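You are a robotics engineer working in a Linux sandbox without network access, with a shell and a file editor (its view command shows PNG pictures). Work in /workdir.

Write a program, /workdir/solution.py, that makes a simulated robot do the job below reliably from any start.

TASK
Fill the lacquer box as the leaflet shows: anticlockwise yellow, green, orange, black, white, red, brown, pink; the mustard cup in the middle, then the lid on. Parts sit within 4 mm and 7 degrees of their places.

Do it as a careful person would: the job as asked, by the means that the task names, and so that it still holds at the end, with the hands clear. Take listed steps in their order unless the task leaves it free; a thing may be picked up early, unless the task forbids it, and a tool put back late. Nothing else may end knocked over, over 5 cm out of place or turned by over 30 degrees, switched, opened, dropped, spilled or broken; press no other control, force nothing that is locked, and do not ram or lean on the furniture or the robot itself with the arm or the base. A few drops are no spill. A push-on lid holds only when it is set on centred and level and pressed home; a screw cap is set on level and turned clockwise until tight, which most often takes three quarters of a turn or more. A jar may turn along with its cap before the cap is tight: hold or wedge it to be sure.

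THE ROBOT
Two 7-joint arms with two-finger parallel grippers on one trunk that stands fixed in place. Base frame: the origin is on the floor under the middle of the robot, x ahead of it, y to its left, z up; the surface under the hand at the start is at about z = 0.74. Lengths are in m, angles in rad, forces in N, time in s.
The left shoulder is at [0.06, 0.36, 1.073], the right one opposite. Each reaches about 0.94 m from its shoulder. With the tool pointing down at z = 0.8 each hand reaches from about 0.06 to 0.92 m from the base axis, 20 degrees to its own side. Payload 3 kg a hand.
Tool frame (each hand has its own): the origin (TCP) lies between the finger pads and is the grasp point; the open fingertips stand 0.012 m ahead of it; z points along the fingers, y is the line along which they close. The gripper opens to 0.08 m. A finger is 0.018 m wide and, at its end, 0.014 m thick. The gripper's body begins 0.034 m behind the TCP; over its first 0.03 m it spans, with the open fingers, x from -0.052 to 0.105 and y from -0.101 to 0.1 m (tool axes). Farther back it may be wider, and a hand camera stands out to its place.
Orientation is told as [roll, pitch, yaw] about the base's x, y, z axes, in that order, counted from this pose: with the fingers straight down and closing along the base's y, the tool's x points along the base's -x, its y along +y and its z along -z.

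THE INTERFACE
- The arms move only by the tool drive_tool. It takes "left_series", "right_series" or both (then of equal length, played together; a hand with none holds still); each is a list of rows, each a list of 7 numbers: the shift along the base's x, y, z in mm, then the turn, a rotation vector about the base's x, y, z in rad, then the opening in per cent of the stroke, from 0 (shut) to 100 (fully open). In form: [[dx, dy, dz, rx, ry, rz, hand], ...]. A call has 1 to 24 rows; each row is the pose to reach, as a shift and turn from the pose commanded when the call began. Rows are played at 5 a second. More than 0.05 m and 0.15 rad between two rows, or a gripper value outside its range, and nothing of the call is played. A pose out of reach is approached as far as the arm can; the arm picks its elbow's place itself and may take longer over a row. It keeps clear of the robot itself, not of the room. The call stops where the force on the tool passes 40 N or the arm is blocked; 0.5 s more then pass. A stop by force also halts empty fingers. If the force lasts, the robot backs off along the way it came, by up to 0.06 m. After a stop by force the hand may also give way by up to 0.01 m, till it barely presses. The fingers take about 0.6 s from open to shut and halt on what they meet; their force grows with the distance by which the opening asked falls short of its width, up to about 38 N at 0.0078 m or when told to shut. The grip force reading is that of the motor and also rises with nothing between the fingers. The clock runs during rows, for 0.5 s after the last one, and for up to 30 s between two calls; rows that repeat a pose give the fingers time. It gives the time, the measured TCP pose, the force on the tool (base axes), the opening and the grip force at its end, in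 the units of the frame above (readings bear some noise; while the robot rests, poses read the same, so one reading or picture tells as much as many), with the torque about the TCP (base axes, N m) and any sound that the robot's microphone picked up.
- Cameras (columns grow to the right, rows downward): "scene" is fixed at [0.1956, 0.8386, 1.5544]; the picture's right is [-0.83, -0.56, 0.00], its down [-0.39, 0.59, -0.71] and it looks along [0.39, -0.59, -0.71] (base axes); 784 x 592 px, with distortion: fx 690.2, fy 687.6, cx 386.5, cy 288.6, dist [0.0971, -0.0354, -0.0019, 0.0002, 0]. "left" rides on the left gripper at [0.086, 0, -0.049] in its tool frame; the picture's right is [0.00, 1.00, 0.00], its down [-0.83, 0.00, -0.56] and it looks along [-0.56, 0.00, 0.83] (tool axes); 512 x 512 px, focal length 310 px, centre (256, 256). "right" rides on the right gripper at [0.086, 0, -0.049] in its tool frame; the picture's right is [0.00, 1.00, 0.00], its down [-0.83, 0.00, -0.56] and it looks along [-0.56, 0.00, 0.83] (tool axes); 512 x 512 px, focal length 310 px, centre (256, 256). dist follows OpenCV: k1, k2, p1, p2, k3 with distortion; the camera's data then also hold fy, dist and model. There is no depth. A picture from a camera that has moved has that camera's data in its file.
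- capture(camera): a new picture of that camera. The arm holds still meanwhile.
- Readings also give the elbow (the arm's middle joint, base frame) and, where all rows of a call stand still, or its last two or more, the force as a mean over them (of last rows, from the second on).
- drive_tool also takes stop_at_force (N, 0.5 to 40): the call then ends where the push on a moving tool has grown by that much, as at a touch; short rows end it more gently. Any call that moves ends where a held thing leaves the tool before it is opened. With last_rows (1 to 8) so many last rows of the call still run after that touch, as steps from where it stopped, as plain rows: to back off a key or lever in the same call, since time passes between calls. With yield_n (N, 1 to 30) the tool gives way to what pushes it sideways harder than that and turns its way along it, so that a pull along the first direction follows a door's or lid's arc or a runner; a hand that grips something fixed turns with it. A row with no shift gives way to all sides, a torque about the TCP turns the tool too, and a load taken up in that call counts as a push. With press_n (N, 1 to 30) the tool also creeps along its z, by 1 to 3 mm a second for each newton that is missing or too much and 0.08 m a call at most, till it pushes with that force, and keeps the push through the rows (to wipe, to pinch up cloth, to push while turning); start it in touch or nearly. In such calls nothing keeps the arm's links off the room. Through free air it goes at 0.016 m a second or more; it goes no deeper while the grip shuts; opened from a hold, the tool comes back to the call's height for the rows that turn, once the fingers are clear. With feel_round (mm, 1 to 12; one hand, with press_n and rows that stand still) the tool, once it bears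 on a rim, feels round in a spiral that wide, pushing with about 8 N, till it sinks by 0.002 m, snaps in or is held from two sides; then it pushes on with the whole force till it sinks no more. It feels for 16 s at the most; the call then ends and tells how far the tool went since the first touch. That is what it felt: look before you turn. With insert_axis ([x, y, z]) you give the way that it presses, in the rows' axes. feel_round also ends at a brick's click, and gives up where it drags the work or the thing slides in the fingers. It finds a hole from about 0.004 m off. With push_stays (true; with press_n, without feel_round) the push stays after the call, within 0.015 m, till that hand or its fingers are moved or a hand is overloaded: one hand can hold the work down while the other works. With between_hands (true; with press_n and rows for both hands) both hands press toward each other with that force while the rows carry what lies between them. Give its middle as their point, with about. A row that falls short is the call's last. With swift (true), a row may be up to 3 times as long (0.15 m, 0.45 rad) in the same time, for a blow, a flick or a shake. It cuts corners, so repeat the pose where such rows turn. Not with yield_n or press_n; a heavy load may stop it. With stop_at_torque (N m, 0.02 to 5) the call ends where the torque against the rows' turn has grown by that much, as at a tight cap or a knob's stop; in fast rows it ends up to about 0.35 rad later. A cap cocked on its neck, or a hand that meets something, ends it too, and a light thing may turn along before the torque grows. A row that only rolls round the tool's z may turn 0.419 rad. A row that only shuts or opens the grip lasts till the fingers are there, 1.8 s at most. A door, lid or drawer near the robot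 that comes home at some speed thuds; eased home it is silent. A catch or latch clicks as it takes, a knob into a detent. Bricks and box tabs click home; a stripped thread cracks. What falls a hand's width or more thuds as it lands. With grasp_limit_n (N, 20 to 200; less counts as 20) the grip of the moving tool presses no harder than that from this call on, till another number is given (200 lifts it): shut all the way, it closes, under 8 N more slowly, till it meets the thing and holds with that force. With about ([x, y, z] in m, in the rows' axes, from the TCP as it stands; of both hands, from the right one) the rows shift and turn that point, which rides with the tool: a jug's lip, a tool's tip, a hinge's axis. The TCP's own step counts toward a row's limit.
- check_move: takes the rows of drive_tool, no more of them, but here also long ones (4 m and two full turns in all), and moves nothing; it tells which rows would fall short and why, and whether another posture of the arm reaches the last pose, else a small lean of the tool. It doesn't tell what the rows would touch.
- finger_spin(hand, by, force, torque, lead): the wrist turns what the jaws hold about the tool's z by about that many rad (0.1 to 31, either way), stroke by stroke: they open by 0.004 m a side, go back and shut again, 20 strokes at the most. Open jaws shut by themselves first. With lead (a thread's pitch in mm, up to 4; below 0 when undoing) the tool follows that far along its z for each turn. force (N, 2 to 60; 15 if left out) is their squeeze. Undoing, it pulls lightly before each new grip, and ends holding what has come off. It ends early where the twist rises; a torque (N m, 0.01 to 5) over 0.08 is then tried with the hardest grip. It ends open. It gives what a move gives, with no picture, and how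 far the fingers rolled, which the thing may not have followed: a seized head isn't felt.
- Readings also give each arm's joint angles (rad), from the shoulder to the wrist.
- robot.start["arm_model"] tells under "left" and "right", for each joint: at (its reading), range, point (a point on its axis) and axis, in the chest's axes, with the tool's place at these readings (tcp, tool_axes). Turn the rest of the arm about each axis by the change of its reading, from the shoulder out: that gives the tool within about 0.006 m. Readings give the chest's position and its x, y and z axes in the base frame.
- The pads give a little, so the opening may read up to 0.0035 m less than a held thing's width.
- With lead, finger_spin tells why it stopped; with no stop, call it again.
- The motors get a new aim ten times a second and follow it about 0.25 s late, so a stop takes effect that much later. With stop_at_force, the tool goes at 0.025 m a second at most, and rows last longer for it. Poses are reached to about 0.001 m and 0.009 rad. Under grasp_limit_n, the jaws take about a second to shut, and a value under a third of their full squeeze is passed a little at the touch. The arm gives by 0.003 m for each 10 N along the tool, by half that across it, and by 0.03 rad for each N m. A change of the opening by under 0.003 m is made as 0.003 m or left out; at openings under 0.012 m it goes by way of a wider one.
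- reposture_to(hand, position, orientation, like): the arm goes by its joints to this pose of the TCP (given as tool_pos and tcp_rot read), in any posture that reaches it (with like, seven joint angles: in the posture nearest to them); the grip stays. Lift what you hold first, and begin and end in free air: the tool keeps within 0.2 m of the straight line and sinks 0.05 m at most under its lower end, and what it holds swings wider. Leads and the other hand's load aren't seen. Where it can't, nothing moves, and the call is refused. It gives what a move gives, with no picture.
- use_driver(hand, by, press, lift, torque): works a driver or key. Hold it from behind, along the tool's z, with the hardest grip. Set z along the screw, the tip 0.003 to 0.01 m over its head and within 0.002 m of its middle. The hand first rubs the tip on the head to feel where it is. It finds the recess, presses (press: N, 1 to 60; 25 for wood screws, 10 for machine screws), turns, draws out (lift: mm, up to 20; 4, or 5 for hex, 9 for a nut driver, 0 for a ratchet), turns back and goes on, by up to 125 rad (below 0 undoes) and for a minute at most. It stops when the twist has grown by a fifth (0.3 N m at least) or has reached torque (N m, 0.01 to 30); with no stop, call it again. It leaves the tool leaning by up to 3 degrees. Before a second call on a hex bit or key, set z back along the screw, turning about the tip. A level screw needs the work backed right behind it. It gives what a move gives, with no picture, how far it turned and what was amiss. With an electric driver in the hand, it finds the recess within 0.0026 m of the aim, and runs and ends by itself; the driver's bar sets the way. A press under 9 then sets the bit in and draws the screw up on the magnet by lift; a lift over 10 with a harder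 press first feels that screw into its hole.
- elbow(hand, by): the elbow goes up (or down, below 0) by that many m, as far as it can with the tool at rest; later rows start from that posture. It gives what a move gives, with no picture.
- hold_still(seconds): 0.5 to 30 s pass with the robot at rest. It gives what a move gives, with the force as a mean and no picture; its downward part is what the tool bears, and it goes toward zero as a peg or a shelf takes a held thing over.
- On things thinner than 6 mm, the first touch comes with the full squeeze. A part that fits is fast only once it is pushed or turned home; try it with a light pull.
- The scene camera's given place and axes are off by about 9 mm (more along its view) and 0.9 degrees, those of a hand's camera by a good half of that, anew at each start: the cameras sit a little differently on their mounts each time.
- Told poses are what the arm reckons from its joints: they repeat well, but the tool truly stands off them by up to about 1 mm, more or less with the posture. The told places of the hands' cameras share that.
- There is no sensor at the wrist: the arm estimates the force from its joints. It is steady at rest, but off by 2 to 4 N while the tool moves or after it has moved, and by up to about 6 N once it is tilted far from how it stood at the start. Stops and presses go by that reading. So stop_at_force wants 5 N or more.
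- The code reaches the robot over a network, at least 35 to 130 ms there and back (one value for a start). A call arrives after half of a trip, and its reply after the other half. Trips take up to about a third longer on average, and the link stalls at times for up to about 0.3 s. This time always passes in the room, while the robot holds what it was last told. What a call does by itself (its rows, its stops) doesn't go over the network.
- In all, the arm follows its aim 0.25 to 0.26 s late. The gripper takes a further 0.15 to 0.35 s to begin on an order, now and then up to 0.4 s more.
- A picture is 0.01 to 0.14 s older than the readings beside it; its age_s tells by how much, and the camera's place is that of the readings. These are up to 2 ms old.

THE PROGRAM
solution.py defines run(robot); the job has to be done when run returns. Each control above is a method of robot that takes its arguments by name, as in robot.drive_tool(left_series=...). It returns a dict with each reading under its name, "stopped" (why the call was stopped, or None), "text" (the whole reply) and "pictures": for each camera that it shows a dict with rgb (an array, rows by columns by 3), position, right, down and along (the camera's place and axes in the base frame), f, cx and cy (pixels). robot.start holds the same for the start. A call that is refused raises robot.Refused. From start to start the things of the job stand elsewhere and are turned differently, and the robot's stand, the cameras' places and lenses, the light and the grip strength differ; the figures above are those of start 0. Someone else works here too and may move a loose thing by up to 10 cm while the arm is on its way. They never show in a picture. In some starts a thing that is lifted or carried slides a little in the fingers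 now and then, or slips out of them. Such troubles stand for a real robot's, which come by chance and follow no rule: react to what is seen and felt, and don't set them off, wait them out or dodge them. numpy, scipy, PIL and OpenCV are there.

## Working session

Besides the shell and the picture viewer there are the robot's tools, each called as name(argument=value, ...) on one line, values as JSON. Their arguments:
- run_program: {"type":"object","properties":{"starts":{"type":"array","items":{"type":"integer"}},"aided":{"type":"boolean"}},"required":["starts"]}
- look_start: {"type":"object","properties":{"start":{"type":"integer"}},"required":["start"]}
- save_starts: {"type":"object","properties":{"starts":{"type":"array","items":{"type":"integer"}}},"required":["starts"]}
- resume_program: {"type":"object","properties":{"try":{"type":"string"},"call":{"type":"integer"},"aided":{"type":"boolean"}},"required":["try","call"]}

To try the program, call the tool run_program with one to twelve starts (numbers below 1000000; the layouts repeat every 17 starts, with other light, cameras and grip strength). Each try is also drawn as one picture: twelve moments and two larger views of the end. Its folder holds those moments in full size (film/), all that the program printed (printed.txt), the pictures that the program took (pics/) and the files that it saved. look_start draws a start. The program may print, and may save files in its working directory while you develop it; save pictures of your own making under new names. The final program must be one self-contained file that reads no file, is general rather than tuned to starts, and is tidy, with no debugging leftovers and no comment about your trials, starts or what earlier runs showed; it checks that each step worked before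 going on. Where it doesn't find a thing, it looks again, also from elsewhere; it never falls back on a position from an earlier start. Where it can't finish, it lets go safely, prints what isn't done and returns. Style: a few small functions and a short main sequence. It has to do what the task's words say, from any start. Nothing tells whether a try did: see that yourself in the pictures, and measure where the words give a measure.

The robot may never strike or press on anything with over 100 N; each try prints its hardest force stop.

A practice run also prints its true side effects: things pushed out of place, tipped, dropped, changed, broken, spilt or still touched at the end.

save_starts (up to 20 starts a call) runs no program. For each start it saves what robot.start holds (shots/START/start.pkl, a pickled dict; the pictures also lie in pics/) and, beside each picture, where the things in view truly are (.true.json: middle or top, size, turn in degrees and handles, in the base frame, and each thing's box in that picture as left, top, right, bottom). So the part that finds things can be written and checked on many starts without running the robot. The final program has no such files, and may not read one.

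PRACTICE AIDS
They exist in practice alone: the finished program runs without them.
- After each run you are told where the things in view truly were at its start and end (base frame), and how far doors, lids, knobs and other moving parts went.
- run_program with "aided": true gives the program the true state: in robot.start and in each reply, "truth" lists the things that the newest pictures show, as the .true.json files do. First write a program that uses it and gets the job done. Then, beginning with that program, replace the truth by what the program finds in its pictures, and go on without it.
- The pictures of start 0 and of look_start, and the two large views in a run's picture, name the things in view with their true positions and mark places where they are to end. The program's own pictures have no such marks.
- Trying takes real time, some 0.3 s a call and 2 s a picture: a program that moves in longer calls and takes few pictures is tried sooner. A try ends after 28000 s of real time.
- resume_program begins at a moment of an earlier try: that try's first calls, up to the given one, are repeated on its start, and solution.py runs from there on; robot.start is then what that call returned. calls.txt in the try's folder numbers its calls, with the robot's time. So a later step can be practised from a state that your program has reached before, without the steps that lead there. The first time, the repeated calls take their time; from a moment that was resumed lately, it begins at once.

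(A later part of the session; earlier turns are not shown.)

View /workdir/pics/m0.png

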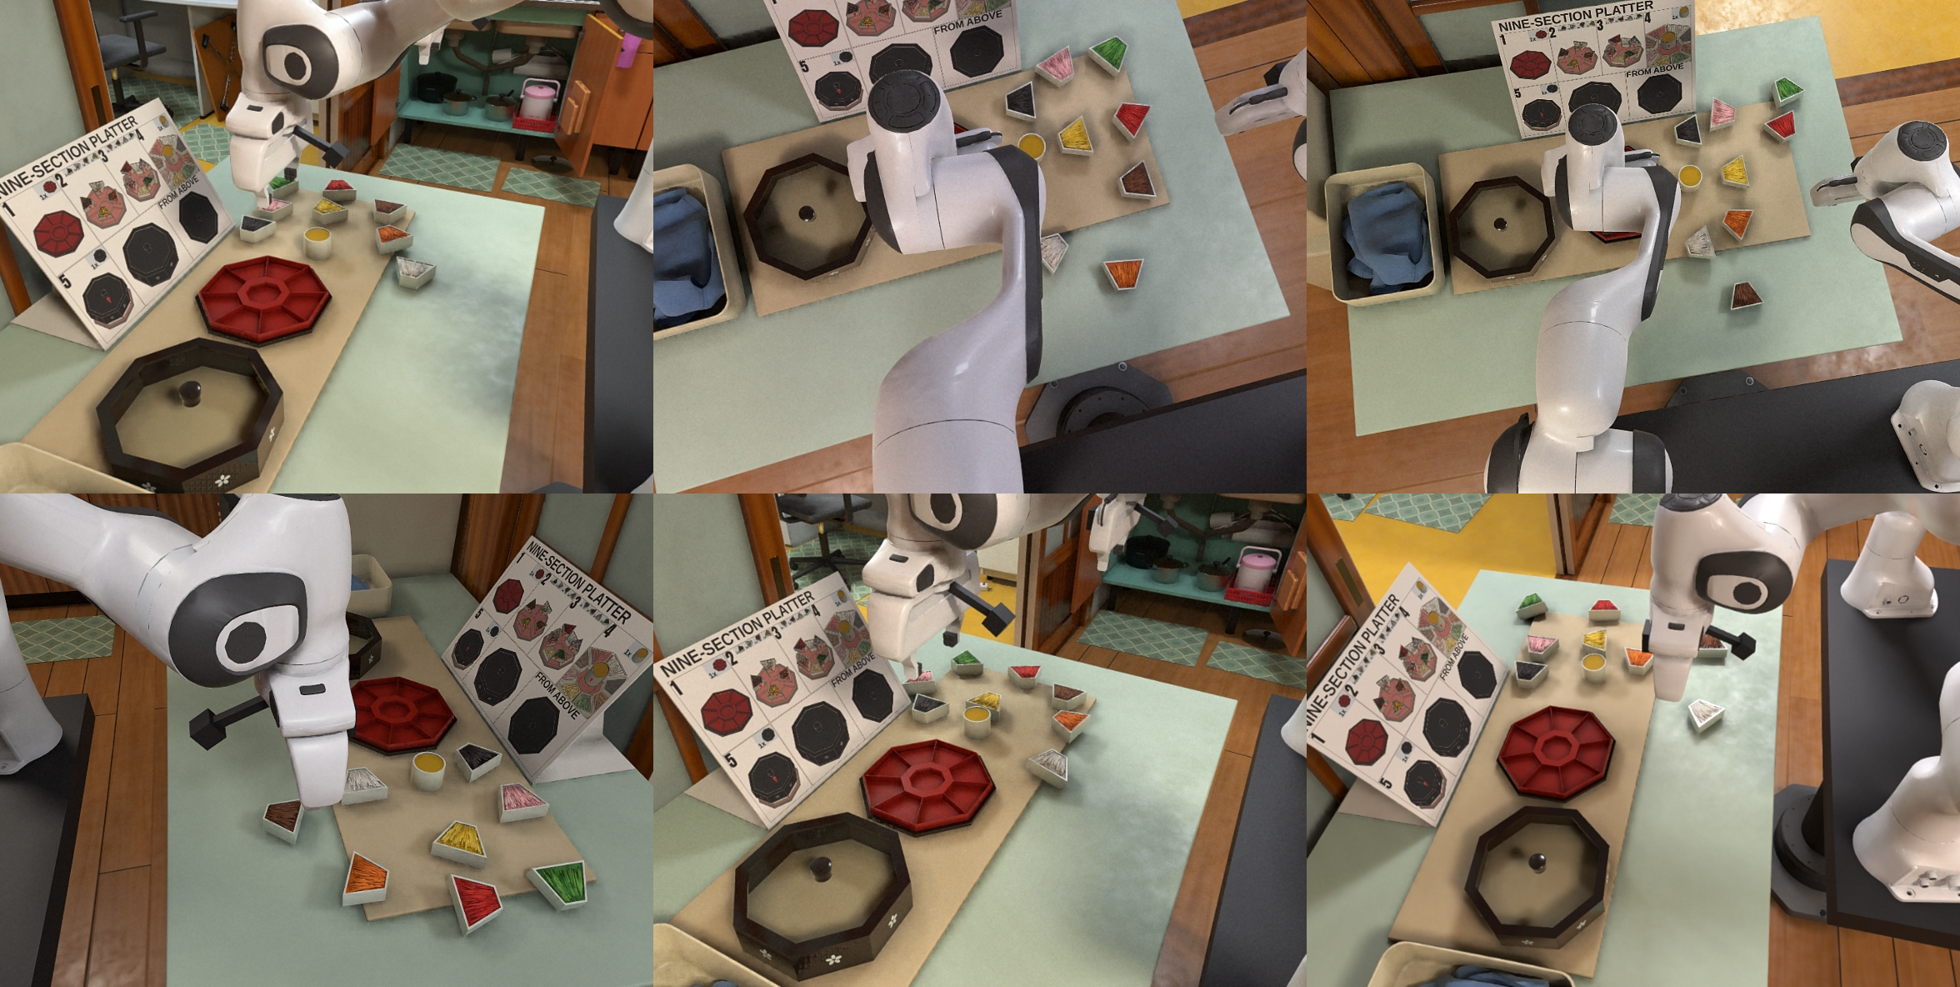

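View /workdir/pics/m1.png

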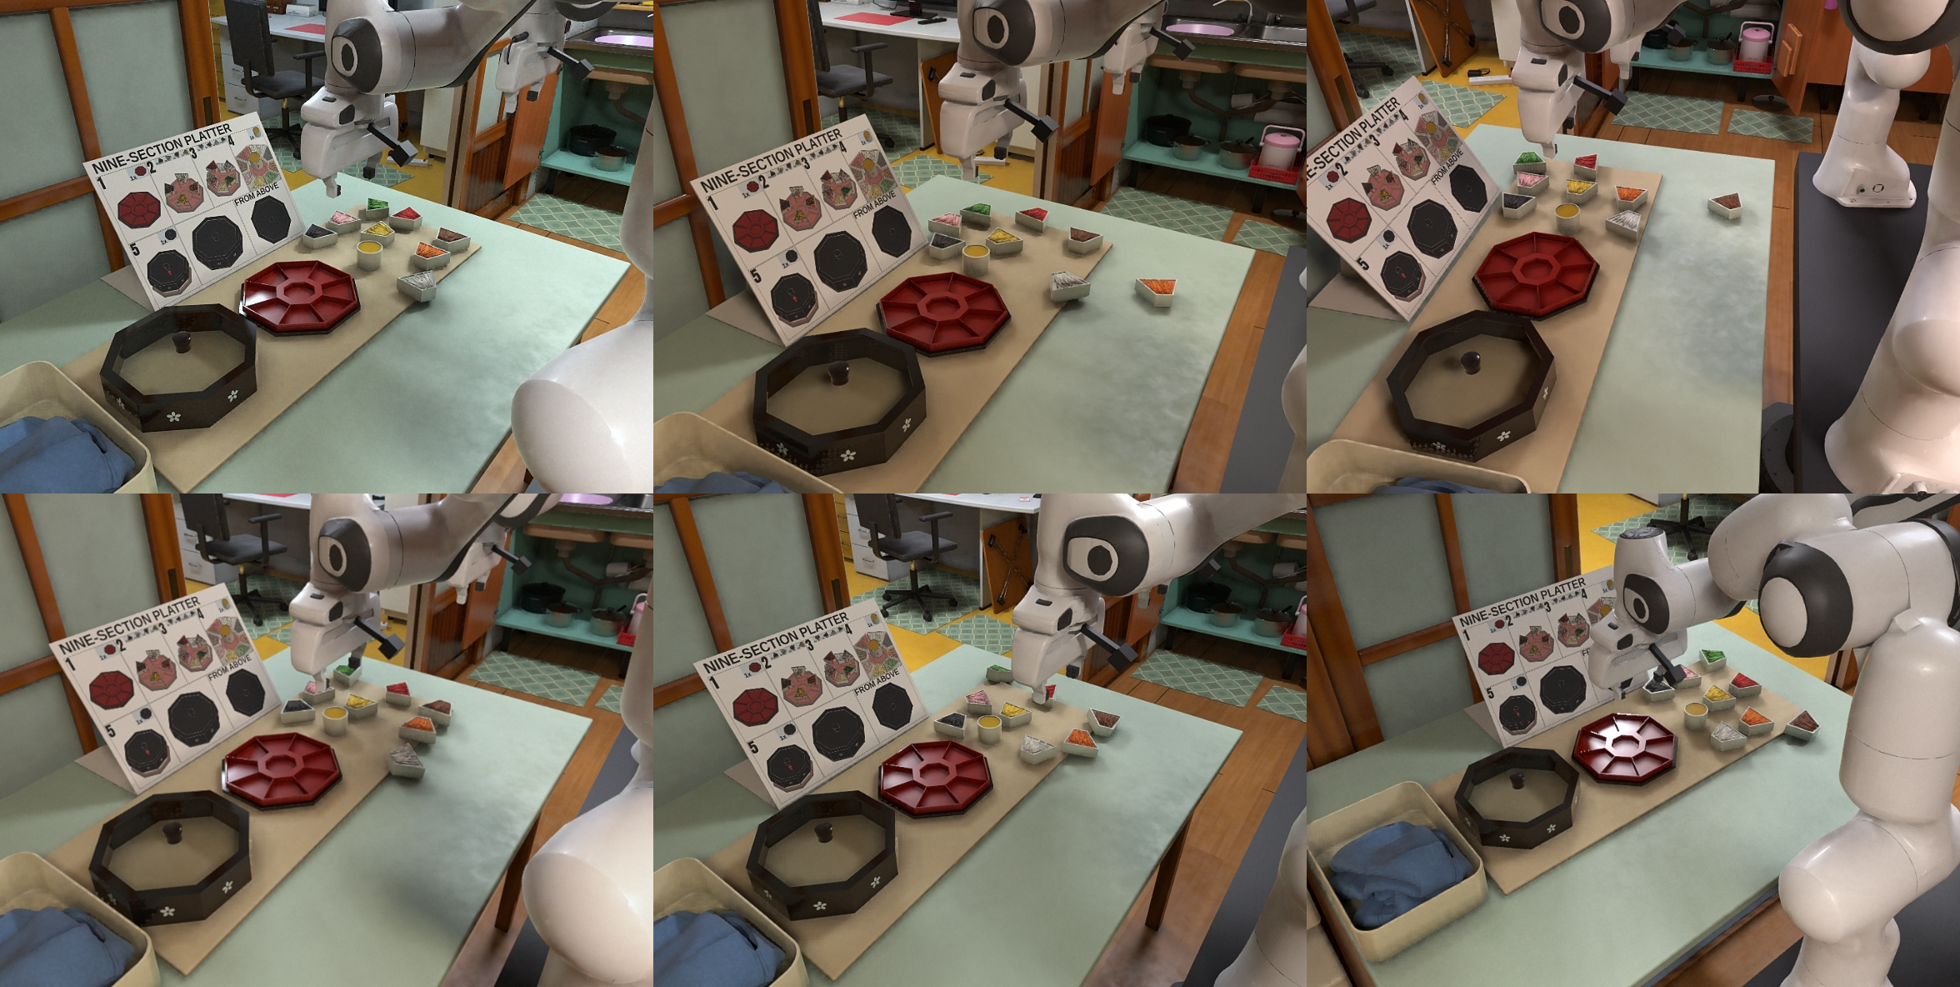

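View /workdir/pics/m2.png

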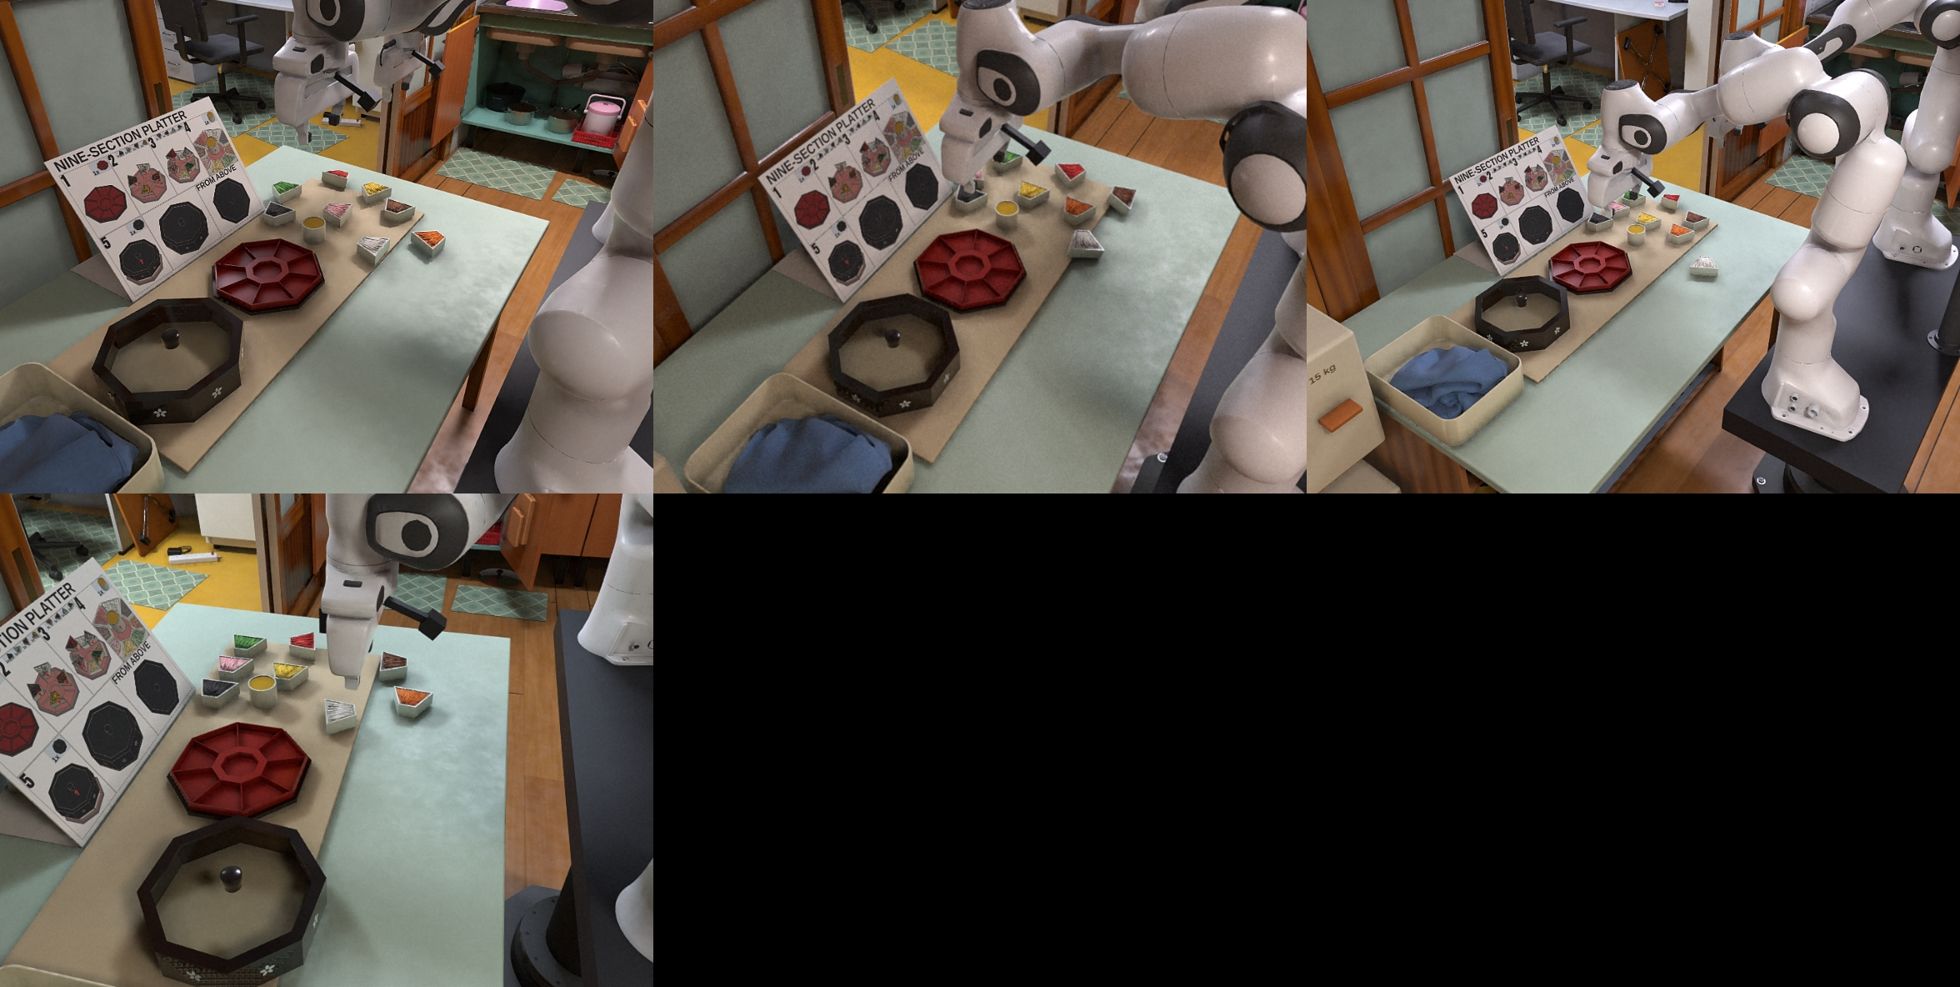

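```bash
cd /workdir; sed -n '90,$p' layouts.txt | sed 's/\[0.077, 0.055, 0.03\]//; s/  */ /g' | grep -v 'platter leaflet'; grep 'leaflet' layouts.txt | sed 's/  */ /g'; python3 -c "import numpy,scipy,cv2,PIL;print(numpy.__version__,scipy.__version__,cv2.__version__,PIL.__version__)"; python3 -c "import matplotlib"; python3 -c "import numba"; which gcc g++
```

```text
 red pepper dish [0.706, -0.162, 0.761] -165.0 12 
 beef dish [0.436, -0.09, 0.755] -170.0 
 shrimp dish [0.822, 0.003, 0.764] 0.0 
 mustard cup [0.68, 0.05, 0.772] [0.054, 0.054, 0.046] 102.0 
 lacquer lid [0.656, 0.538, 0.788] [0.224, 0.224, 0.078] -174.0 
 lacquer box [0.705, 0.275, 0.761] [0.224, 0.224, 0.024] -90.0 
 beige platter board [0.705, 0.265, 0.744] [0.82, 0.34, 0.009] -90.0 
== start 7 L [0.5484, 0.1072, 1.0254] R [0.4573, -0.3009, 1.0785] scene [0.0563 0.7465 1.372 ] (592, 784, 3) 667 309.8 [-0.0001, 0.0001, 1.0731]
 egg yolk dish [0.668, -0.161, 0.764] 88.0 
 cucumber dish [0.751, -0.266, 0.764] 125.0 
 carrot dish [0.538, -0.147, 0.764] 0.0 
 mushroom dish [0.772, -0.06, 0.764] 0.0 
 radish dish [0.488, -0.043, 0.764] 61.0 
 red pepper dish [0.662, -0.267, 0.764] 85.0 
 beef dish [0.538, -0.234, 0.764] 0.0 
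 shrimp dish [0.772, -0.147, 0.764] 0.0 
 mustard cup [0.627, -0.062, 0.772] [0.054, 0.054, 0.046] -27.0 
 lacquer lid [0.655, 0.39, 0.788] [0.224, 0.224, 0.078] -90.0 
 lacquer box [0.655, 0.125, 0.761] [0.224, 0.224, 0.024] -90.0 
 beige platter board [0.655, 0.115, 0.744] [0.82, 0.34, 0.009] -90.0 
== start 8 L [0.5869, 0.1022, 1.0501] R [0.5006, -0.2865, 1.0972] scene [0.1721 0.8687 1.3856] (592, 784, 3) 745 309.8 [0.0, 0.0, 1.073]
 egg yolk dish [0.68, -0.14, 0.764] -19.0 
 cucumber dish [0.785, -0.239, 0.764] -177.0 
 carrot dish [0.344, -0.138, 0.755] 30.0 
 mushroom dish [0.772, -0.06, 0.764] 0.0 
 radish dish [0.5, -0.055, 0.764] -131.0 
 red pepper dish [0.665, -0.285, 0.764] 168.0 
 beef dish [0.538, -0.234, 0.764] 0.0 
 shrimp dish [0.817, -0.157, 0.764] -177.0 
 mustard cup [0.682, -0.039, 0.772] [0.054, 0.054, 0.046] -132.0 
 lacquer lid [0.655, 0.39, 0.788] [0.224, 0.224, 0.078] -90.0 
 lacquer box [0.655, 0.125, 0.761] [0.224, 0.224, 0.024] -90.0 
 beige platter board [0.655, 0.115, 0.744] [0.82, 0.34, 0.009] -90.0 
== start 9 L [0.5949, 0.1035, 1.0539] R [0.5623, -0.2636, 1.0292] scene [0.3171 0.8526 1.4999] (592, 784, 3) 677 309.8 [0.0001, 0.0001, 1.0729]
 egg yolk dish [0.655, -0.147, 0.764] 0.0 
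 cucumber dish [0.806, -0.24, 0.764] -157.0 
 carrot dish [0.538, -0.147, 0.764] 0.0 
 mushroom dish [0.772, -0.06, 0.764] 0.0 
 radish dish [0.519, -0.058, 0.764] 161.0 
 red pepper dish [0.669, -0.258, 0.764] -80.0 
 beef dish [0.316, -0.183, 0.755] 35.0 
 shrimp dish [0.772, -0.147, 0.764] 0.0 
 mustard cup [0.644, -0.036, 0.772] [0.054, 0.054, 0.046] -90.0 
 lacquer lid [0.655, 0.39, 0.788] [0.224, 0.224, 0.078] -90.0 
 lacquer box [0.655, 0.125, 0.761] [0.224, 0.224, 0.024] -90.0 
 beige platter board [0.655, 0.115, 0.744] [0.82, 0.34, 0.009] -90.0 
== start 10 L [0.5379, 0.1032, 0.9919] R [0.5122, -0.3677, 0.9986] scene [0.0864 0.7805 1.3895] (592, 784, 3) 656 309.8 [0.0, 0.0, 1.0729]
 egg yolk dish [0.655, -0.147, 0.764] 0.0 
 cucumber dish [0.769, -0.275, 0.764] -82.0 
 carrot dish [0.498, -0.148, 0.764] -165.0 
 mushroom dish [0.76, -0.058, 0.764] -132.0 
 radish dish [0.471, -0.023, 0.762] -36.0 10 
 red pepper dish [0.613, -0.256, 0.764] -54.0 
 beef dish [0.496, -0.239, 0.764] 179.0 
 shrimp dish [0.772, -0.147, 0.764] 0.0 
 mustard cup [0.655, -0.06, 0.772] [0.054, 0.054, 0.046] -90.0 
 lacquer lid [0.635, 0.401, 0.788] [0.224, 0.224, 0.078] -93.0 
 lacquer box [0.655, 0.125, 0.761] [0.224, 0.224, 0.024] -90.0 
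 beige platter board [0.655, 0.115, 0.744] [0.82, 0.34, 0.009] -90.0 
== start 11 L [0.4615, 0.2494, 1.0459] R [0.4929, -0.1842, 1.0442] scene [0.1327 0.8847 1.4286] (592, 784, 3) 637 309.8 [-0.0, -0.0002, 1.073]
 egg yolk dish [0.705, 0.003, 0.764] 0.0 
 cucumber dish [0.857, -0.152, 0.763] -5.0 18 
 carrot dish [0.529, 0.002, 0.763] -148.0 11 
 mushroom dish [0.789, 0.11, 0.764] -170.0 
 radish dish [0.588, 0.09, 0.764] 0.0 
 red pepper dish [0.696, -0.125, 0.764] -67.0 
 beef dish [0.521, -0.099, 0.761] 29.0 15 
 shrimp dish [0.806, 0.004, 0.764] -40.0 
 mustard cup [0.705, 0.09, 0.772] [0.054, 0.054, 0.046] -90.0 
 lacquer lid [0.705, 0.54, 0.788] [0.224, 0.224, 0.078] -90.0 
 lacquer box [0.705, 0.275, 0.761] [0.224, 0.224, 0.024] -90.0 
 beige platter board [0.705, 0.265, 0.744] [0.82, 0.34, 0.009] -90.0 
== start 12 L [0.6033, 0.2714, 1.0029] R [0.5992, -0.2631, 1.0088] scene [-0.1751 0.9093 1.6894] (592, 784, 3) 798 309.8 [-0.0001, 0.0001, 1.0728]
 egg yolk dish [0.705, -0.047, 0.764] 0.0 
 cucumber dish [0.834, -0.167, 0.764] 154.0 
 carrot dish [0.588, -0.047, 0.764] 0.0 
 mushroom dish [0.822, 0.04, 0.764] 0.0 
 radish dish [0.588, 0.04, 0.764] 0.0 
 red pepper dish [0.705, -0.134, 0.764] 0.0 
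 beef dish [0.509, -0.132, 0.759] 98.0 10 
 shrimp dish [0.822, -0.047, 0.764] 0.0 
 mustard cup [0.679, 0.043, 0.772] [0.054, 0.054, 0.046] 64.0 
 lacquer lid [0.705, 0.49, 0.788] [0.224, 0.224, 0.078] -90.0 
 lacquer box [0.705, 0.225, 0.761] [0.224, 0.224, 0.024] -90.0 
 beige platter board [0.705, 0.215, 0.744] [0.82, 0.34, 0.009] -90.0 
== start 13 L [0.5652, 0.1648, 1.0835] R [0.6301, -0.2813, 1.0055] scene [0.1038 0.8813 1.4408] (592, 784, 3) 623 309.8 [0.0, 0.0001, 1.0728]
 egg yolk dish [0.63, -0.189, 0.764] -113.0 
 cucumber dish [0.827, -0.066, 0.764] -102.0 
 carrot dish [0.418, -0.075, 0.755] 151.0 
 mushroom dish [0.772, 0.04, 0.764] 0.0 
 radish dish [0.514, 0.034, 0.764] -87.0 
 red pepper dish [0.748, -0.213, 0.76] -179.0 13 
 beef dish [0.538, -0.134, 0.764] 0.0 
 shrimp dish [0.655, -0.047, 0.764] -82.0 
 mustard cup [0.653, 0.054, 0.772] [0.054, 0.054, 0.046] 28.0 
 lacquer lid [0.637, 0.498, 0.788] [0.224, 0.224, 0.078] 171.0 
 lacquer box [0.655, 0.225, 0.761] [0.224, 0.224, 0.024] -90.0 
 beige platter board [0.655, 0.215, 0.744] [0.82, 0.34, 0.009] -90.0 
== start 14 L [0.5802, 0.1925, 1.0957] R [0.4972, -0.3541, 0.9973] scene [0.1391 0.9658 1.7677] (592, 784, 3) 798 309.8 [0.0, 0.0001, 1.073]
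 egg yolk dish [0.655, -0.147, 0.764] 0.0 
 cucumber dish [0.772, -0.234, 0.764] 0.0 
 carrot dish [0.538, -0.147, 0.764] 0.0 
 mushroom dish [0.772, -0.06, 0.764] 0.0 
 radish dish [0.48, -0.06, 0.763] -142.0 12 
 red pepper dish [0.603, -0.273, 0.764] 143.0 
 beef dish [0.469, -0.249, 0.761] -81.0 15 
 shrimp dish [0.811, -0.144, 0.764] -166.0 
 mustard cup [0.663, -0.05, 0.772] [0.054, 0.054, 0.046] 158.0 
 lacquer lid [0.655, 0.39, 0.788] [0.224, 0.224, 0.078] -90.0 
 lacquer box [0.655, 0.125, 0.761] [0.224, 0.224, 0.024] -90.0 
 beige platter board [0.655, 0.115, 0.744] [0.82, 0.34, 0.009] -90.0 
== start 15 L [0.5305, 0.3571, 1.0667] R [0.5177, -0.1331, 1.0467] scene [-0.2594 1.4185 1.8494] (592, 784, 3) 798 309.8 [0.0, -0.0001, 1.0729]
 egg yolk dish [0.705, 0.003, 0.764] 0.0 
 cucumber dish [0.822, -0.084, 0.764] 0.0 
 carrot dish [0.588, 0.003, 0.764] 0.0 
 mushroom dish [0.822, 0.09, 0.764] 0.0 
 radish dish [0.451, 0.084, 0.755] -152.0 
 red pepper dish [0.714, -0.15, 0.763] -66.0 12 
 beef dish [0.588, -0.084, 0.764] 0.0 
 shrimp dish [0.822, 0.003, 0.764] 0.0 
 mustard cup [0.681, 0.087, 0.772] [0.054, 0.054, 0.046] 65.0 
 lacquer lid [0.705, 0.54, 0.788] [0.224, 0.224, 0.078] -90.0 
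 lacquer box [0.705, 0.275, 0.761] [0.224, 0.224, 0.024] -90.0 
 beige platter board [0.705, 0.265, 0.744] [0.82, 0.34, 0.009] -90.0 
== start 16 L [0.5076, 0.2183, 0.9998] R [0.5831, -0.2208, 1.0484] scene [0.3765 0.91 1.4507] (592, 784, 3) 724 309.8 [0.0, 0.0001, 1.073]
 egg yolk dish [0.705, -0.047, 0.764] 0.0 
 cucumber dish [0.822, -0.134, 0.764] 0.0 
 carrot dish [0.453, -0.026, 0.755] -5.0 
 mushroom dish [0.822, 0.04, 0.764] 0.0 
 radish dish [0.571, 0.054, 0.764] 107.0 
 red pepper dish [0.705, -0.167, 0.764] -75.0 
 beef dish [0.502, -0.143, 0.755] 96.0 
 shrimp dish [0.822, -0.047, 0.764] 0.0 
 mustard cup [0.731, 0.023, 0.772] [0.054, 0.054, 0.046] 0.0 
 lacquer lid [0.618, 0.478, 0.788] [0.224, 0.224, 0.078] 175.0 
 lacquer box [0.705, 0.225, 0.761] [0.224, 0.224, 0.024] -90.0 
 beige platter board [0.705, 0.215, 0.744] [0.82, 0.34, 0.009] -90.0 
 platter leaflet [0.932, 0.241, 0.873] [0.42, 0.193, 0.265] -89.0 
 platter leaflet [0.982, 0.164, 0.873] [0.42, 0.193, 0.265] -90.0 
 platter leaflet [0.978, 0.265, 0.873] [0.42, 0.193, 0.265] -90.0 
 platter leaflet [0.928, 0.215, 0.873] [0.42, 0.193, 0.265] -90.0 
 platter leaflet [0.928, 0.115, 0.873] [0.42, 0.193, 0.265] -90.0 
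 platter leaflet [0.928, 0.115, 0.873] [0.42, 0.193, 0.265] -90.0 
 platter leaflet [0.928, 0.115, 0.873] [0.42, 0.193, 0.265] -90.0 
 platter leaflet [0.933, 0.072, 0.873] [0.42, 0.193, 0.265] -90.0 
 platter leaflet [0.928, 0.115, 0.873] [0.42, 0.193, 0.265] -90.0 
 platter leaflet [0.978, 0.215, 0.873] [0.42, 0.193, 0.265] -90.0 
 platter leaflet [0.928, 0.215, 0.873] [0.42, 0.193, 0.265] -90.0 
 platter leaflet [0.928, 0.115, 0.873] [0.42, 0.193, 0.265] -90.0 
2.3.5 1.16.1 4.12.0 12.3.0Traceback (most recent call last):
  File "<string>", line 1, in <module>
    import matplotlib
ModuleNotFoundError: No module named 'matplotlib'
Traceback (most recent call last):
  File "<string>", line 1, in <module>
    import numba
ModuleNotFoundError: No module named 'numba'
which: no gcc in (/usr/local/sbin:/usr/local/bin:/usr/sbin:/usr/bin:/sbin:/bin)
which: no g++ in (/usr/local/sbin:/usr/local/bin:/usr/sbin:/usr/bin:/sbin:/bin)
```

look_start(start=4)

```text
time: 0.0
left_tool_pos: [0.6047, 0.3508, 1.0057]
left_tcp_rot: [0.0, 0.0, 0.0]
left_contact_force: [0.0, 0.0, 0.0]
left_torque: [0.0, 0.0, 0.0]
left_finger_gap: 0.08
left_grasp_force: 0.1
left_joint angles: [0.016, 0.065, 0.002, 2.166, 0.0, 0.909, 0.017]
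left_elbow: [0.163, 0.3579, 1.3829]
right_tool_pos: [0.5077, -0.1176, 1.0207]
right_tcp_rot: [0.0, 0.001, 0.0]
right_contact_force: [0.0, 0.0, 0.0]
right_torque: [0.0, 0.0, 0.0]
right_finger_gap: 0.08
right_grasp_force: 0.0
right_joint angles: [0.412, -0.056, 0.082, 2.272, 0.007, 0.925, 0.492]
right_elbow: [0.1161, -0.3281, 1.3932]
chest position: [0.0, 0.0, 1.073]
chest axes: [[1.0, 0.0, 0.0], [0.0, 1.0, 0.0], [0.0, 0.0, 1.0]]
pictures: runs/002_start4/pics/000_scene.png, runs/002_start4/pics/000_right.png, runs/002_start4/pics/000_left.png
```

View /workdir/runs/002_start4/pics/000_scene.png

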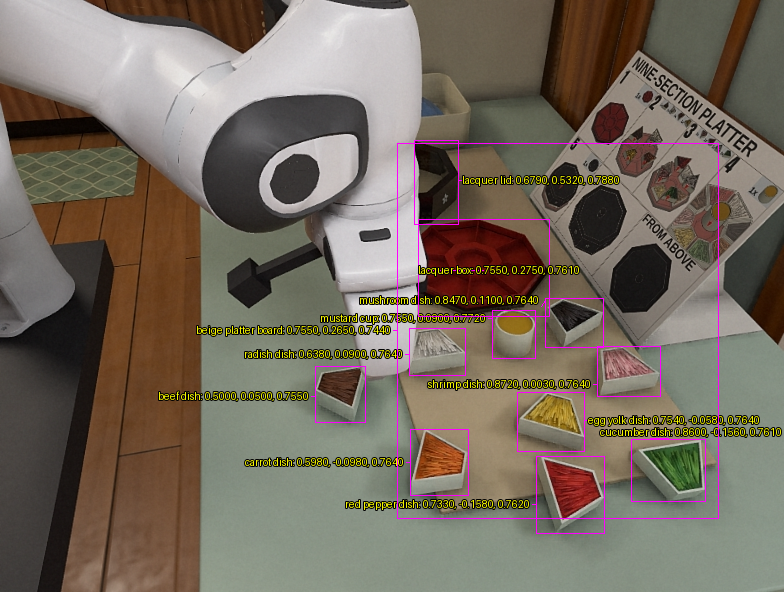

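```bash
mkdir -p /workdir/dev; cd /workdir; cat > dev/base.py <<'EOF'
import numpy as np, pickle, json, time
from scipy.spatial.transform import Rotation as Rot
R0=np.diag([-1.,1,-1])
CAM_P=np.array([0.086,0,-0.049]); 
def ori(yaw=0,pitch=0,roll=0):
    return Rot.from_euler('xyz',[roll,pitch,yaw]).as_matrix()@R0
class Arm:
    def __init__(s,robot,side):
        s.r=robot; s.side=side; s.last=robot.start; s.sync(); s.open=100*s.last[side+'_finger_gap']/0.08
        s.open=min(100,s.open)
    def meas(s):
        return np.array(s.last[s.side+'_tool_pos']), Rot.from_euler('xyz',s.last[s.side+'_tcp_rot']).as_matrix()@R0
    def sync(s): s.p,s.R=s.meas()
    def go(s,p=None,R=None,open=None,step=0.04,hold=1,**kw):
        p=s.p if p is None else np.array(p,float); R=s.R if R is None else R
        if open is not None: s.open=open
        d=p-s.p; rv=Rot.from_matrix(R@s.R.T).as_rotvec()
        n=int(max(1,np.ceil(np.linalg.norm(d)/step),np.ceil(np.linalg.norm(rv)/0.14)))
        k=0
        while k<n:
            m=min(22,n-k)
            rows=[[*(1000*d*i/n),*(rv*i/n),s.open] for i in range(1,m+1)]
            if k+m==n: rows+=[rows[-1]]*hold
            rows=[[float(x) for x in r] for r in rows]
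            s.last=s.r.drive_tool(**{s.side+'_series':rows},**kw)
            s.p=s.p+d*m/n; s.R=Rot.from_rotvec(rv*m/n).as_matrix()@s.R
            k+=m
            if s.last['stopped']:
                print('STOP',s.last['stopped']); s.sync(); break
        mp,mR=s.meas()
        print(s.side,'at',mp.round(4),'err',((mp-p)*1000).round(1),Rot.from_matrix(mR@R.T).as_rotvec().round(3),'q',s.last[s.side+'_joint angles'],'F',s.last[s.side+'_contact_force'],'gap',s.last[s.side+'_finger_gap'],'t',s.last['time'],list(s.last.get('pictures',{})))
        return s.last
    def cam_at(s,target,dist,yaw,pitch):
        R=ori(yaw,pitch); along=R@np.array([-0.5615,0,0.8275])
        return s.go(np.array(target)-dist*along-R@CAM_P,R)
    def shot(s,name):
        r=s.r.capture(camera=s.side)
        pickle.dump(r,open(name+'.pkl','wb'))
        return r
EOF
cat dev/base.py > solution.py; cat >> solution.py <<'EOF'
def run(robot):
    T={t['name']:t for t in robot.start['truth']}
    L=Arm(robot,'left'); R=Arm(robot,'right')
    r=R.go([0.5,-0.4,1.05]); print(r['text']); print(r.keys())
    box=np.array(T['lacquer box']['centre']); lid=np.array(T['lacquer lid']['centre']); lf=np.array(T['platter leaflet']['centre'])
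    L.cam_at(box,0.25,0,0.596); r=L.shot('box_top'); print(r['text']); print(r.keys())
    L.cam_at(box,0.20,0,0.0); L.shot('box_0')
    for i,dy in enumerate([0.05,-0.05,-0.14]):
        L.cam_at(lf+[0.035,dy,0.045],0.16,0,-0.35); L.shot('leaf%d'%i)
    L.cam_at(lf+[-0.04,0.05,-0.05],0.2,0,-0.3); L.shot('leaf3')
    L.cam_at(lf+[-0.04,-0.1,-0.05],0.2,0,-0.3); L.shot('leaf4')
    L.go([0.6,0.3,1.0],ori())
    L.cam_at(lid,0.28,0,0.596); L.shot('lid_top')
    L.cam_at(lid,0.26,0,-0.3); L.shot('lid_side')
    L.go([0.55,0.35,1.0],ori())
    d=np.array(T['carrot dish']['centre'])
    R.cam_at([0.65,-0.03,0.77],0.35,0,0.596); R.shot('dishes_top')
    R.cam_at(d,0.17,0,0.0); R.shot('dish0')
    R.cam_at(d,0.17,0,0.596); R.shot('dish1')
    R.cam_at(d,0.17,1.2,0.0); R.shot('dish2')
EOF
```

```text
(no output)
```

run_program(starts=[0], aided=true)

```text
start 0: the program ran to its end; ended at 35 s after 29 calls; force stops 0; side effects: none; picture: runs/003_start0/film.png
truly, at the start (base frame, m): egg yolk dish middle [0.674, 0.019, 0.764], turned -174.0 degrees; cucumber dish middle [0.771, -0.118, 0.764], turned 21.0 degrees; carrot dish middle [0.522, 0.011, 0.764], turned -14.0 degrees; mushroom dish middle [0.772, 0.09, 0.764], turned 0.0 degrees; radish dish middle [0.538, 0.09, 0.764], turned 0.0 degrees; red pepper dish middle [0.636, -0.156, 0.762], turned 70.0 degrees; beef dish middle [0.538, -0.084, 0.764], turned 0.0 degrees; shrimp dish middle [0.772, 0.003, 0.764], turned 0.0 degrees; mustard cup middle [0.655, 0.09, 0.772], turned -90.0 degrees; lacquer lid middle [0.617, 0.54, 0.788], turned -74.0 degrees; lacquer box middle [0.655, 0.275, 0.761], turned -90.0 degrees; beige platter board middle [0.655, 0.265, 0.744], turned -90.0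 degrees; platter leaflet middle [0.932, 0.241, 0.873], turned -89.0 degrees
truly, at the end (base frame, m): egg yolk dish middle [0.674, 0.019, 0.764], turned -174.0 degrees; carrot dish middle [0.522, 0.011, 0.764], turned -14.0 degrees; mushroom dish middle [0.772, 0.09, 0.764], turned 0.0 degrees; radish dish middle [0.538, 0.09, 0.764], turned 0.0 degrees; red pepper dish middle [0.636, -0.156, 0.762], turned 70.0 degrees; beef dish middle [0.538, -0.084, 0.764], turned 0.0 degrees; mustard cup middle [0.655, 0.09, 0.772], turned -90.0 degrees; lacquer lid middle [0.617, 0.54, 0.788], turned -74.0 degrees; lacquer box middle [0.655, 0.275, 0.761], turned -90.0 degrees; beige platter board middle [0.655, 0.265, 0.744], turned -90.0 degrees; blue shorts middle [0.62, 0.791, 0.777], its own corners (two of the hem, then the upper outer ends) [[0.609, 0.746, 0.745], [0.739, 0.755, 0.745], [0.738, 0.859, 0.75], [0.59, 0.885, 0.746]], the middle of its top edge [0.695, 0.812, 0.745], 18% lying open; washing basket middle [0.64, 0.798, 0.78], turned 0.0 degrees
truly, parts that move: hall end sliding door slides from 660 (shut) to 0 (open) mm: 0 at the start, 0 to 0 on the way, 0 at the end; inner hall end sliding door slides from 660 (shut) to 0 (open) mm: 0 at the start, 0 to 0 on the way, 0 at the end
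, 0.127] F [-1.6, 1.4, 0.1] gap 0.0799 t 4.2 []
taken
dict_keys(['stopped', 'text', 'taken', 'truth', 'pictures'])
left at [0.6291 0.2751 0.8777] err [0.4 0.1 0.2] [-0.001  0.004 -0.002] q [0.096, 0.361, 0.051, 2.126, -0.026, 0.658, 0.164] F [-1.0, -0.6, 0.9] gap 0.0799 t 6.0 []
left at [0.923  0.2906 0.9908] err [-11.8  -0.4  -4.2] [0.    0.013 0.   ] q [0.079, 1.19, 0.023, 0.48, -0.054, 1.134, 0.098] F [0.0, 0.7, -1.7] gap 0.0799 t 8.9 []
left at [0.9206 0.2688 0.9907] err [-14.2  77.8  -4.3] [0.002 0.013 0.001] q [0.108, 1.213, 0.017, 0.44, -0.059, 1.154, 0.126] F [0.6, 1.0, -0.6] gap 0.0799 t 9.8 []
left at [0.9185 0.2495 0.9895] err [-16.3 148.5  -5.5] [0.001 0.015 0.   ] q [0.134, 1.203, 0.012, 0.459, -0.065, 1.147, 0.152] F [0.2, 0.9, -0.6] gap 0.0799 t 10.7 []
left at [0.8158 0.4394 0.9216] err [-16.6 148.4  -4.9] [-0.     0.01   0.003] q [-0.108, 0.682, 0.002, 1.55, 0.049, 0.621, -0.141] F [0.6, 0.2, 0.0] gap 0.0799 t 13.2 []
left at [0.8157 0.289  0.9215] err [-16.7 148.   -5. ] [0.002 0.012 0.003] q [0.12, 0.681, -0.028, 1.555, -0.023, 0.62, 0.12] F [-1.6, 0.1, -0.7] gap 0.0799 t 14.9 []
left at [0.5836 0.4482 0.9955] err [-16.4 148.2  -4.5] [-0.     0.01   0.002] q [-0.08, 0.045, -0.087, 2.217, 0.003, 0.89, -0.166] F [2.3, 1.3, 0.2] gap 0.0799 t 17.6 []
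left at [0.6444 0.6884 0.9734] err [-16.2 148.4  -5.8] [-0.005  0.01   0.003] q [-0.328, 0.981, -0.218, 0.798, -0.099, 1.916, -0.508] F [0.5, 0.0, -0.2] gap 0.0799 t 19.8 []
left at [0.4939 0.6883 0.924 ] err [-16.7 148.3  -5. ] [ 0.     0.014 -0.002] q [-0.534, 0.143, -0.115, 2.375, 0.461, 0.431, -1.049] F [0.4, 4.0, 0.4] gap 0.0799 t 22.2 []
left at [0.5335 0.4979 0.9951] err [-16.5 147.9  -4.9] [0.004 0.014 0.005] q [-0.293, -0.058, 0.01, 2.346, -0.007, 0.866, -0.272] F [-0.1, 2.2, 0.2] gap 0.0799 t 24.3 []
right at [ 0.6731 -0.0688  1.033 ] err [-20.5 -38.8   1.8] [-0.002 -0.067 -0.004] q [0.333, 1.103, 0.159, 0.403, 0.089, 2.122, 0.473] F [1.6, 1.5, -0.5] gap 0.0799 t 27.3 []
right at [ 0.4912 -0.0287  0.8572] err [-21.3 -39.7   1.5] [ 0.    -0.066  0.   ] q [0.538, 0.323, 0.117, 2.281, -0.164, 0.492, 0.789] F [0.4, 0.8, -1.4] gap 0.0799 t 30.2 []
right at [ 0.5448 -0.0285  0.8468] err [-20.8 -39.5   1.6] [ 0.003 -0.062  0.001] q [0.335, 0.688, 0.22, 1.649, 0.133, 1.283, 0.469] F [0.2, 0.3, -0.5] gap 0.0799 t 32.1 []
right at [ 0.4972 -0.0374  0.8573] err [-21.4 -39.6   1.6] [ 0.059 -0.023  0.003] q [0.236, 0.344, 0.377, 2.283, -0.188, 0.492, -0.449] F [1.5, 0.1, -1.7] gap 0.0799 t 35.0 []
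```

```bash
cd /workdir/runs/003_start0; ls . pics film; head -c 3500 printed.txt; cat calls.txt | head -8
```

```text
.:
box_0.pkl
box_top.pkl
calls.txt
dish0.pkl
dish1.pkl
dish2.pkl
dishes_top.pkl
film
film.png
leaf0.pkl
leaf1.pkl
leaf2.pkl
leaf3.pkl
leaf4.pkl
lid_side.pkl
lid_top.pkl
pics
printed.txt
solution.py

film:
00_0s.png
01_6s.png
02_6s.png
03_13s.png
04_13s.png
05_20s.png
06_20s.png
07_27s.png
08_27s.png
09_35s.png
10_35s.png
11_35s.png

pics:
000_left.json
000_left.png
000_right.json
000_right.png
000_scene.json
000_scene.png
003_left.json
003_left.png
006_left.json
006_left.png
008_left.json
008_left.png
010_left.json
010_left.png
012_left.json
012_left.png
015_left.json
015_left.png
017_left.json
017_left.png
021_left.json
021_left.png
023_left.json
023_left.png
027_right.json
027_right.png
029_right.json
029_right.png
031_right.json
031_right.png
034_right.json
034_right.png
right at [ 0.4998 -0.3998  1.05  ] err [-0.2  0.2  0. ] [0. 0. 0.] q [0.016, -0.295, -0.103, 2.447, -0.035, 0.988, -0.061] F [0.8, -0.1, -1.2] gap 0.0799 t 2.4 []
time: 2.4
left_tool_pos: [0.6055, 0.2665, 1.0338]
left_tcp_rot: [0.0, 0.0, -0.002]
left_contact_force: [-0.4, 0.3, -0.6]
left_torque: [0.11, -0.08, 0.06]
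left_finger_gap: 0.0799
left_grasp_force: 0.1
left_joint angles: [0.091, 0.054, 0.079, 2.101, -0.005, 0.986, 0.171]
left_elbow: [0.158, 0.3439, 1.3841]
right_tool_pos: [0.4998, -0.3998, 1.05]
right_tcp_rot: [0.0, 0.0, -0.002]
right_contact_force: [0.8, -0.1, -1.2]
right_torque: [0.03, 0.25, 0.03]
right_finger_gap: 0.0799
right_grasp_force: 0.0
right_joint angles: [0.016, -0.295, -0.103, 2.447, -0.035, 0.988, -0.061]
right_elbow: [0.047, -0.369, 1.3989]
right joints allow a turn about the tool's z of: [2.269, -4.363]
chest position: [0.0001, 0.0002, 1.0731]
chest axes: [[1.0, -0.0001, 0.0], [0.0001, 1.0, 0.0], [0.0, 0.0, 1.0]]
dict_keys(['stopped', 'text', 'time', 'left_tool_pos', 'left_tcp_rot', 'left_contact_force', 'left_torque', 'left_finger_gap', 'left_grasp_force', 'left_joint angles', 'left_elbow', 'right_tool_pos', 'right_tcp_rot', 'right_contact_force', 'right_torque', 'right_finger_gap', 'right_grasp_force', 'right_joint angles', 'right_elbow', "right joints allow a turn about the tool's z of", 'chest position', 'chest axes', 'truth', 'pictures'])
left at [0.6983 0.275  0.9216] err [-0.3  0.  -0.6] [-0.002 -0.     0.003] q [0.073, 0.897, 0.063, 1.049, 0.026, 1.787, 0.127] F [-1.6, 1.4, 0.1] gap 0.0799 t 4.2 []
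taken
dict_keys(['stopped', 'text', 'taken', 'truth', 'pictures'])
left at [0.6291 0.2751 0.8777] err [0.4 0.1 0.2] [-0.001  0.004 -0.002] q [0.096, 0.361, 0.051, 2.126, -0.026, 0.658, 0.164] F [-1.0, -0.6, 0.9] gap 0.0799 t 6.0 []
left at [0.923  0.2906 0.9908] err [-11.8  -0.4  -4.2] [0.    0.013 0.   ] q [0.079, 1.19, 0.023, 0.48, -0.054, 1.134, 0.098] F [0.0, 0.7, -1.7] gap 0.0799 t 8.9 []
left at [0.9206 0.2688 0.9907] err [-14.2  77.8  -4.3] [0.002 0.013 0.001] q [0.108, 1.213, 0.017, 0.44, -0.059, 1.154, 0.126] F [0.6, 1.0, -0.6] gap 0.0799 t 9.8 []
left at [0.9185 0.2495 0.9895] err [-16.3 148.5  -5.5] [0.001 0.015 0.   ] q [0.134, 1.203, 0.012, 0.459, -0.065, 1.147, 0.152] F [0.2, 0.9, -0.6] gap 0.0799 t 10.7 []
left at [0.8158 0.4394 0.9216] err [-16.6 148.4  -4.9] [-0.     0.01   0.003] q [-0.108, 0.682, 0.002, 1.55, 0.049, 0.621, -0.141] F [0.6, 0.2, 0.0] gap 0.0799 t 13.2 []
left at [0.8157 0.289  0.9215] err [-16.7 148.   -5. ] [0.002 0.012 0.003] q [0.12, 0.681, -0.028, 1.555, -0.023, 0.62, 0.12] F [-1.6, 0.1, -0.7] gap 0.0799 t 14.9 []
left at [0.5836 0.4482 0.9955] err [-16.4 148.2  -4.5] [-0.     0.01   0.002] q [-0.08, 0.045, -0.087, 2.217, 0.003, 0.89, -0.166] F [2.3, 1.3, 0.2] gap 0.0799 t 17.6 []
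left at [0.6444 0.6884 0.9734] err [-16.2 148.4  -5.8] [-0.005  0.01   0.003] q [-0.328, 0.981, -0.218, 0.798, -0.099, 1.916, -0.508] F [0.5, 0.0, -0.2] gap 0.0799 t 19.8 []
left at [0.4939 0.6883 0.924 ] err [-16.7 148.3  -5. ] [ 0.     0.014 -0.002] q [-0.534, 0.143, -0.115, 2.375, 0.461, 0.431, -1.049] F [0.4, 4.0, 0.4] gap 0.0799 t 22.2 []
left at [0.5335 0.4979 0.9951] err [-16.5 147.9  -4.9] [0.004 0.014 0.005] q [-0.293, -0.058, 0.01, 2.346, -0.007, 0.866, -0.272] F [-0.1, 2.2, 0.2] gap 0.0799 t 24.3 []
right at [ 0.6731 -0.0688  1.033 ] err [-20.5 -38.8   1.8] [-0.002 -0.067 -0.004] q [0.333, 1.103, 0.159, 0.403, 0.089, 2.122, 0.473] F [1.6, 1.5, -0.5] gap 0.0799 t 27.3 []
right at [ 0.4911 2.4 s drive_tool
2 4.2 s drive_tool
3 4.2 s capture
4 6.0 s drive_tool
5 6.1 s capture
6 8.9 s drive_tool
7 9.0 s capture
8 9.8 s drive_tool
```

```bash
cd /workdir; cat > dev/mont.py <<'EOF'
import sys,pickle,numpy as np
from PIL import Image
def load(f):
    if f.endswith('.pkl'):
        r=pickle.load(open(f,'rb')); return Image.fromarray(list(r['pictures'].values())[0]['rgb'])
    return Image.open(f).convert('RGB')
out,cols,scale,rot=sys.argv[1],int(sys.argv[2]),float(sys.argv[3]),int(sys.argv[4])
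ims=[load(f) for f in sys.argv[5:]]
ims=[i.rotate(rot).resize((int(i.width*scale),int(i.height*scale)),Image.LANCZOS) for i in ims]
w=max(i.width for i in ims);h=max(i.height for i in ims)
W=Image.new('RGB',(w*cols,h*((len(ims)+cols-1)//cols)))
for k,i in enumerate(ims): W.paste(i,((k%cols)*w,(k//cols)*h))
W.save(out)
EOF
cd runs/003_start0; python3 ../../dev/mont.py ../../pics/a.png 2 1.8 180 leaf0.pkl leaf4.pkl;  python3 ../../dev/mont.py ../../pics/b.png 2 1.8 180 box_top.pkl box_0.pkl; python3 ../../dev/mont.py ../../pics/c.png 3 1.2 180 lid_top.pkl lid_side.pkl dishes_top.pkl dish0.pkl dish1.pkl dish2.pkl
```

```text
(no output)
```

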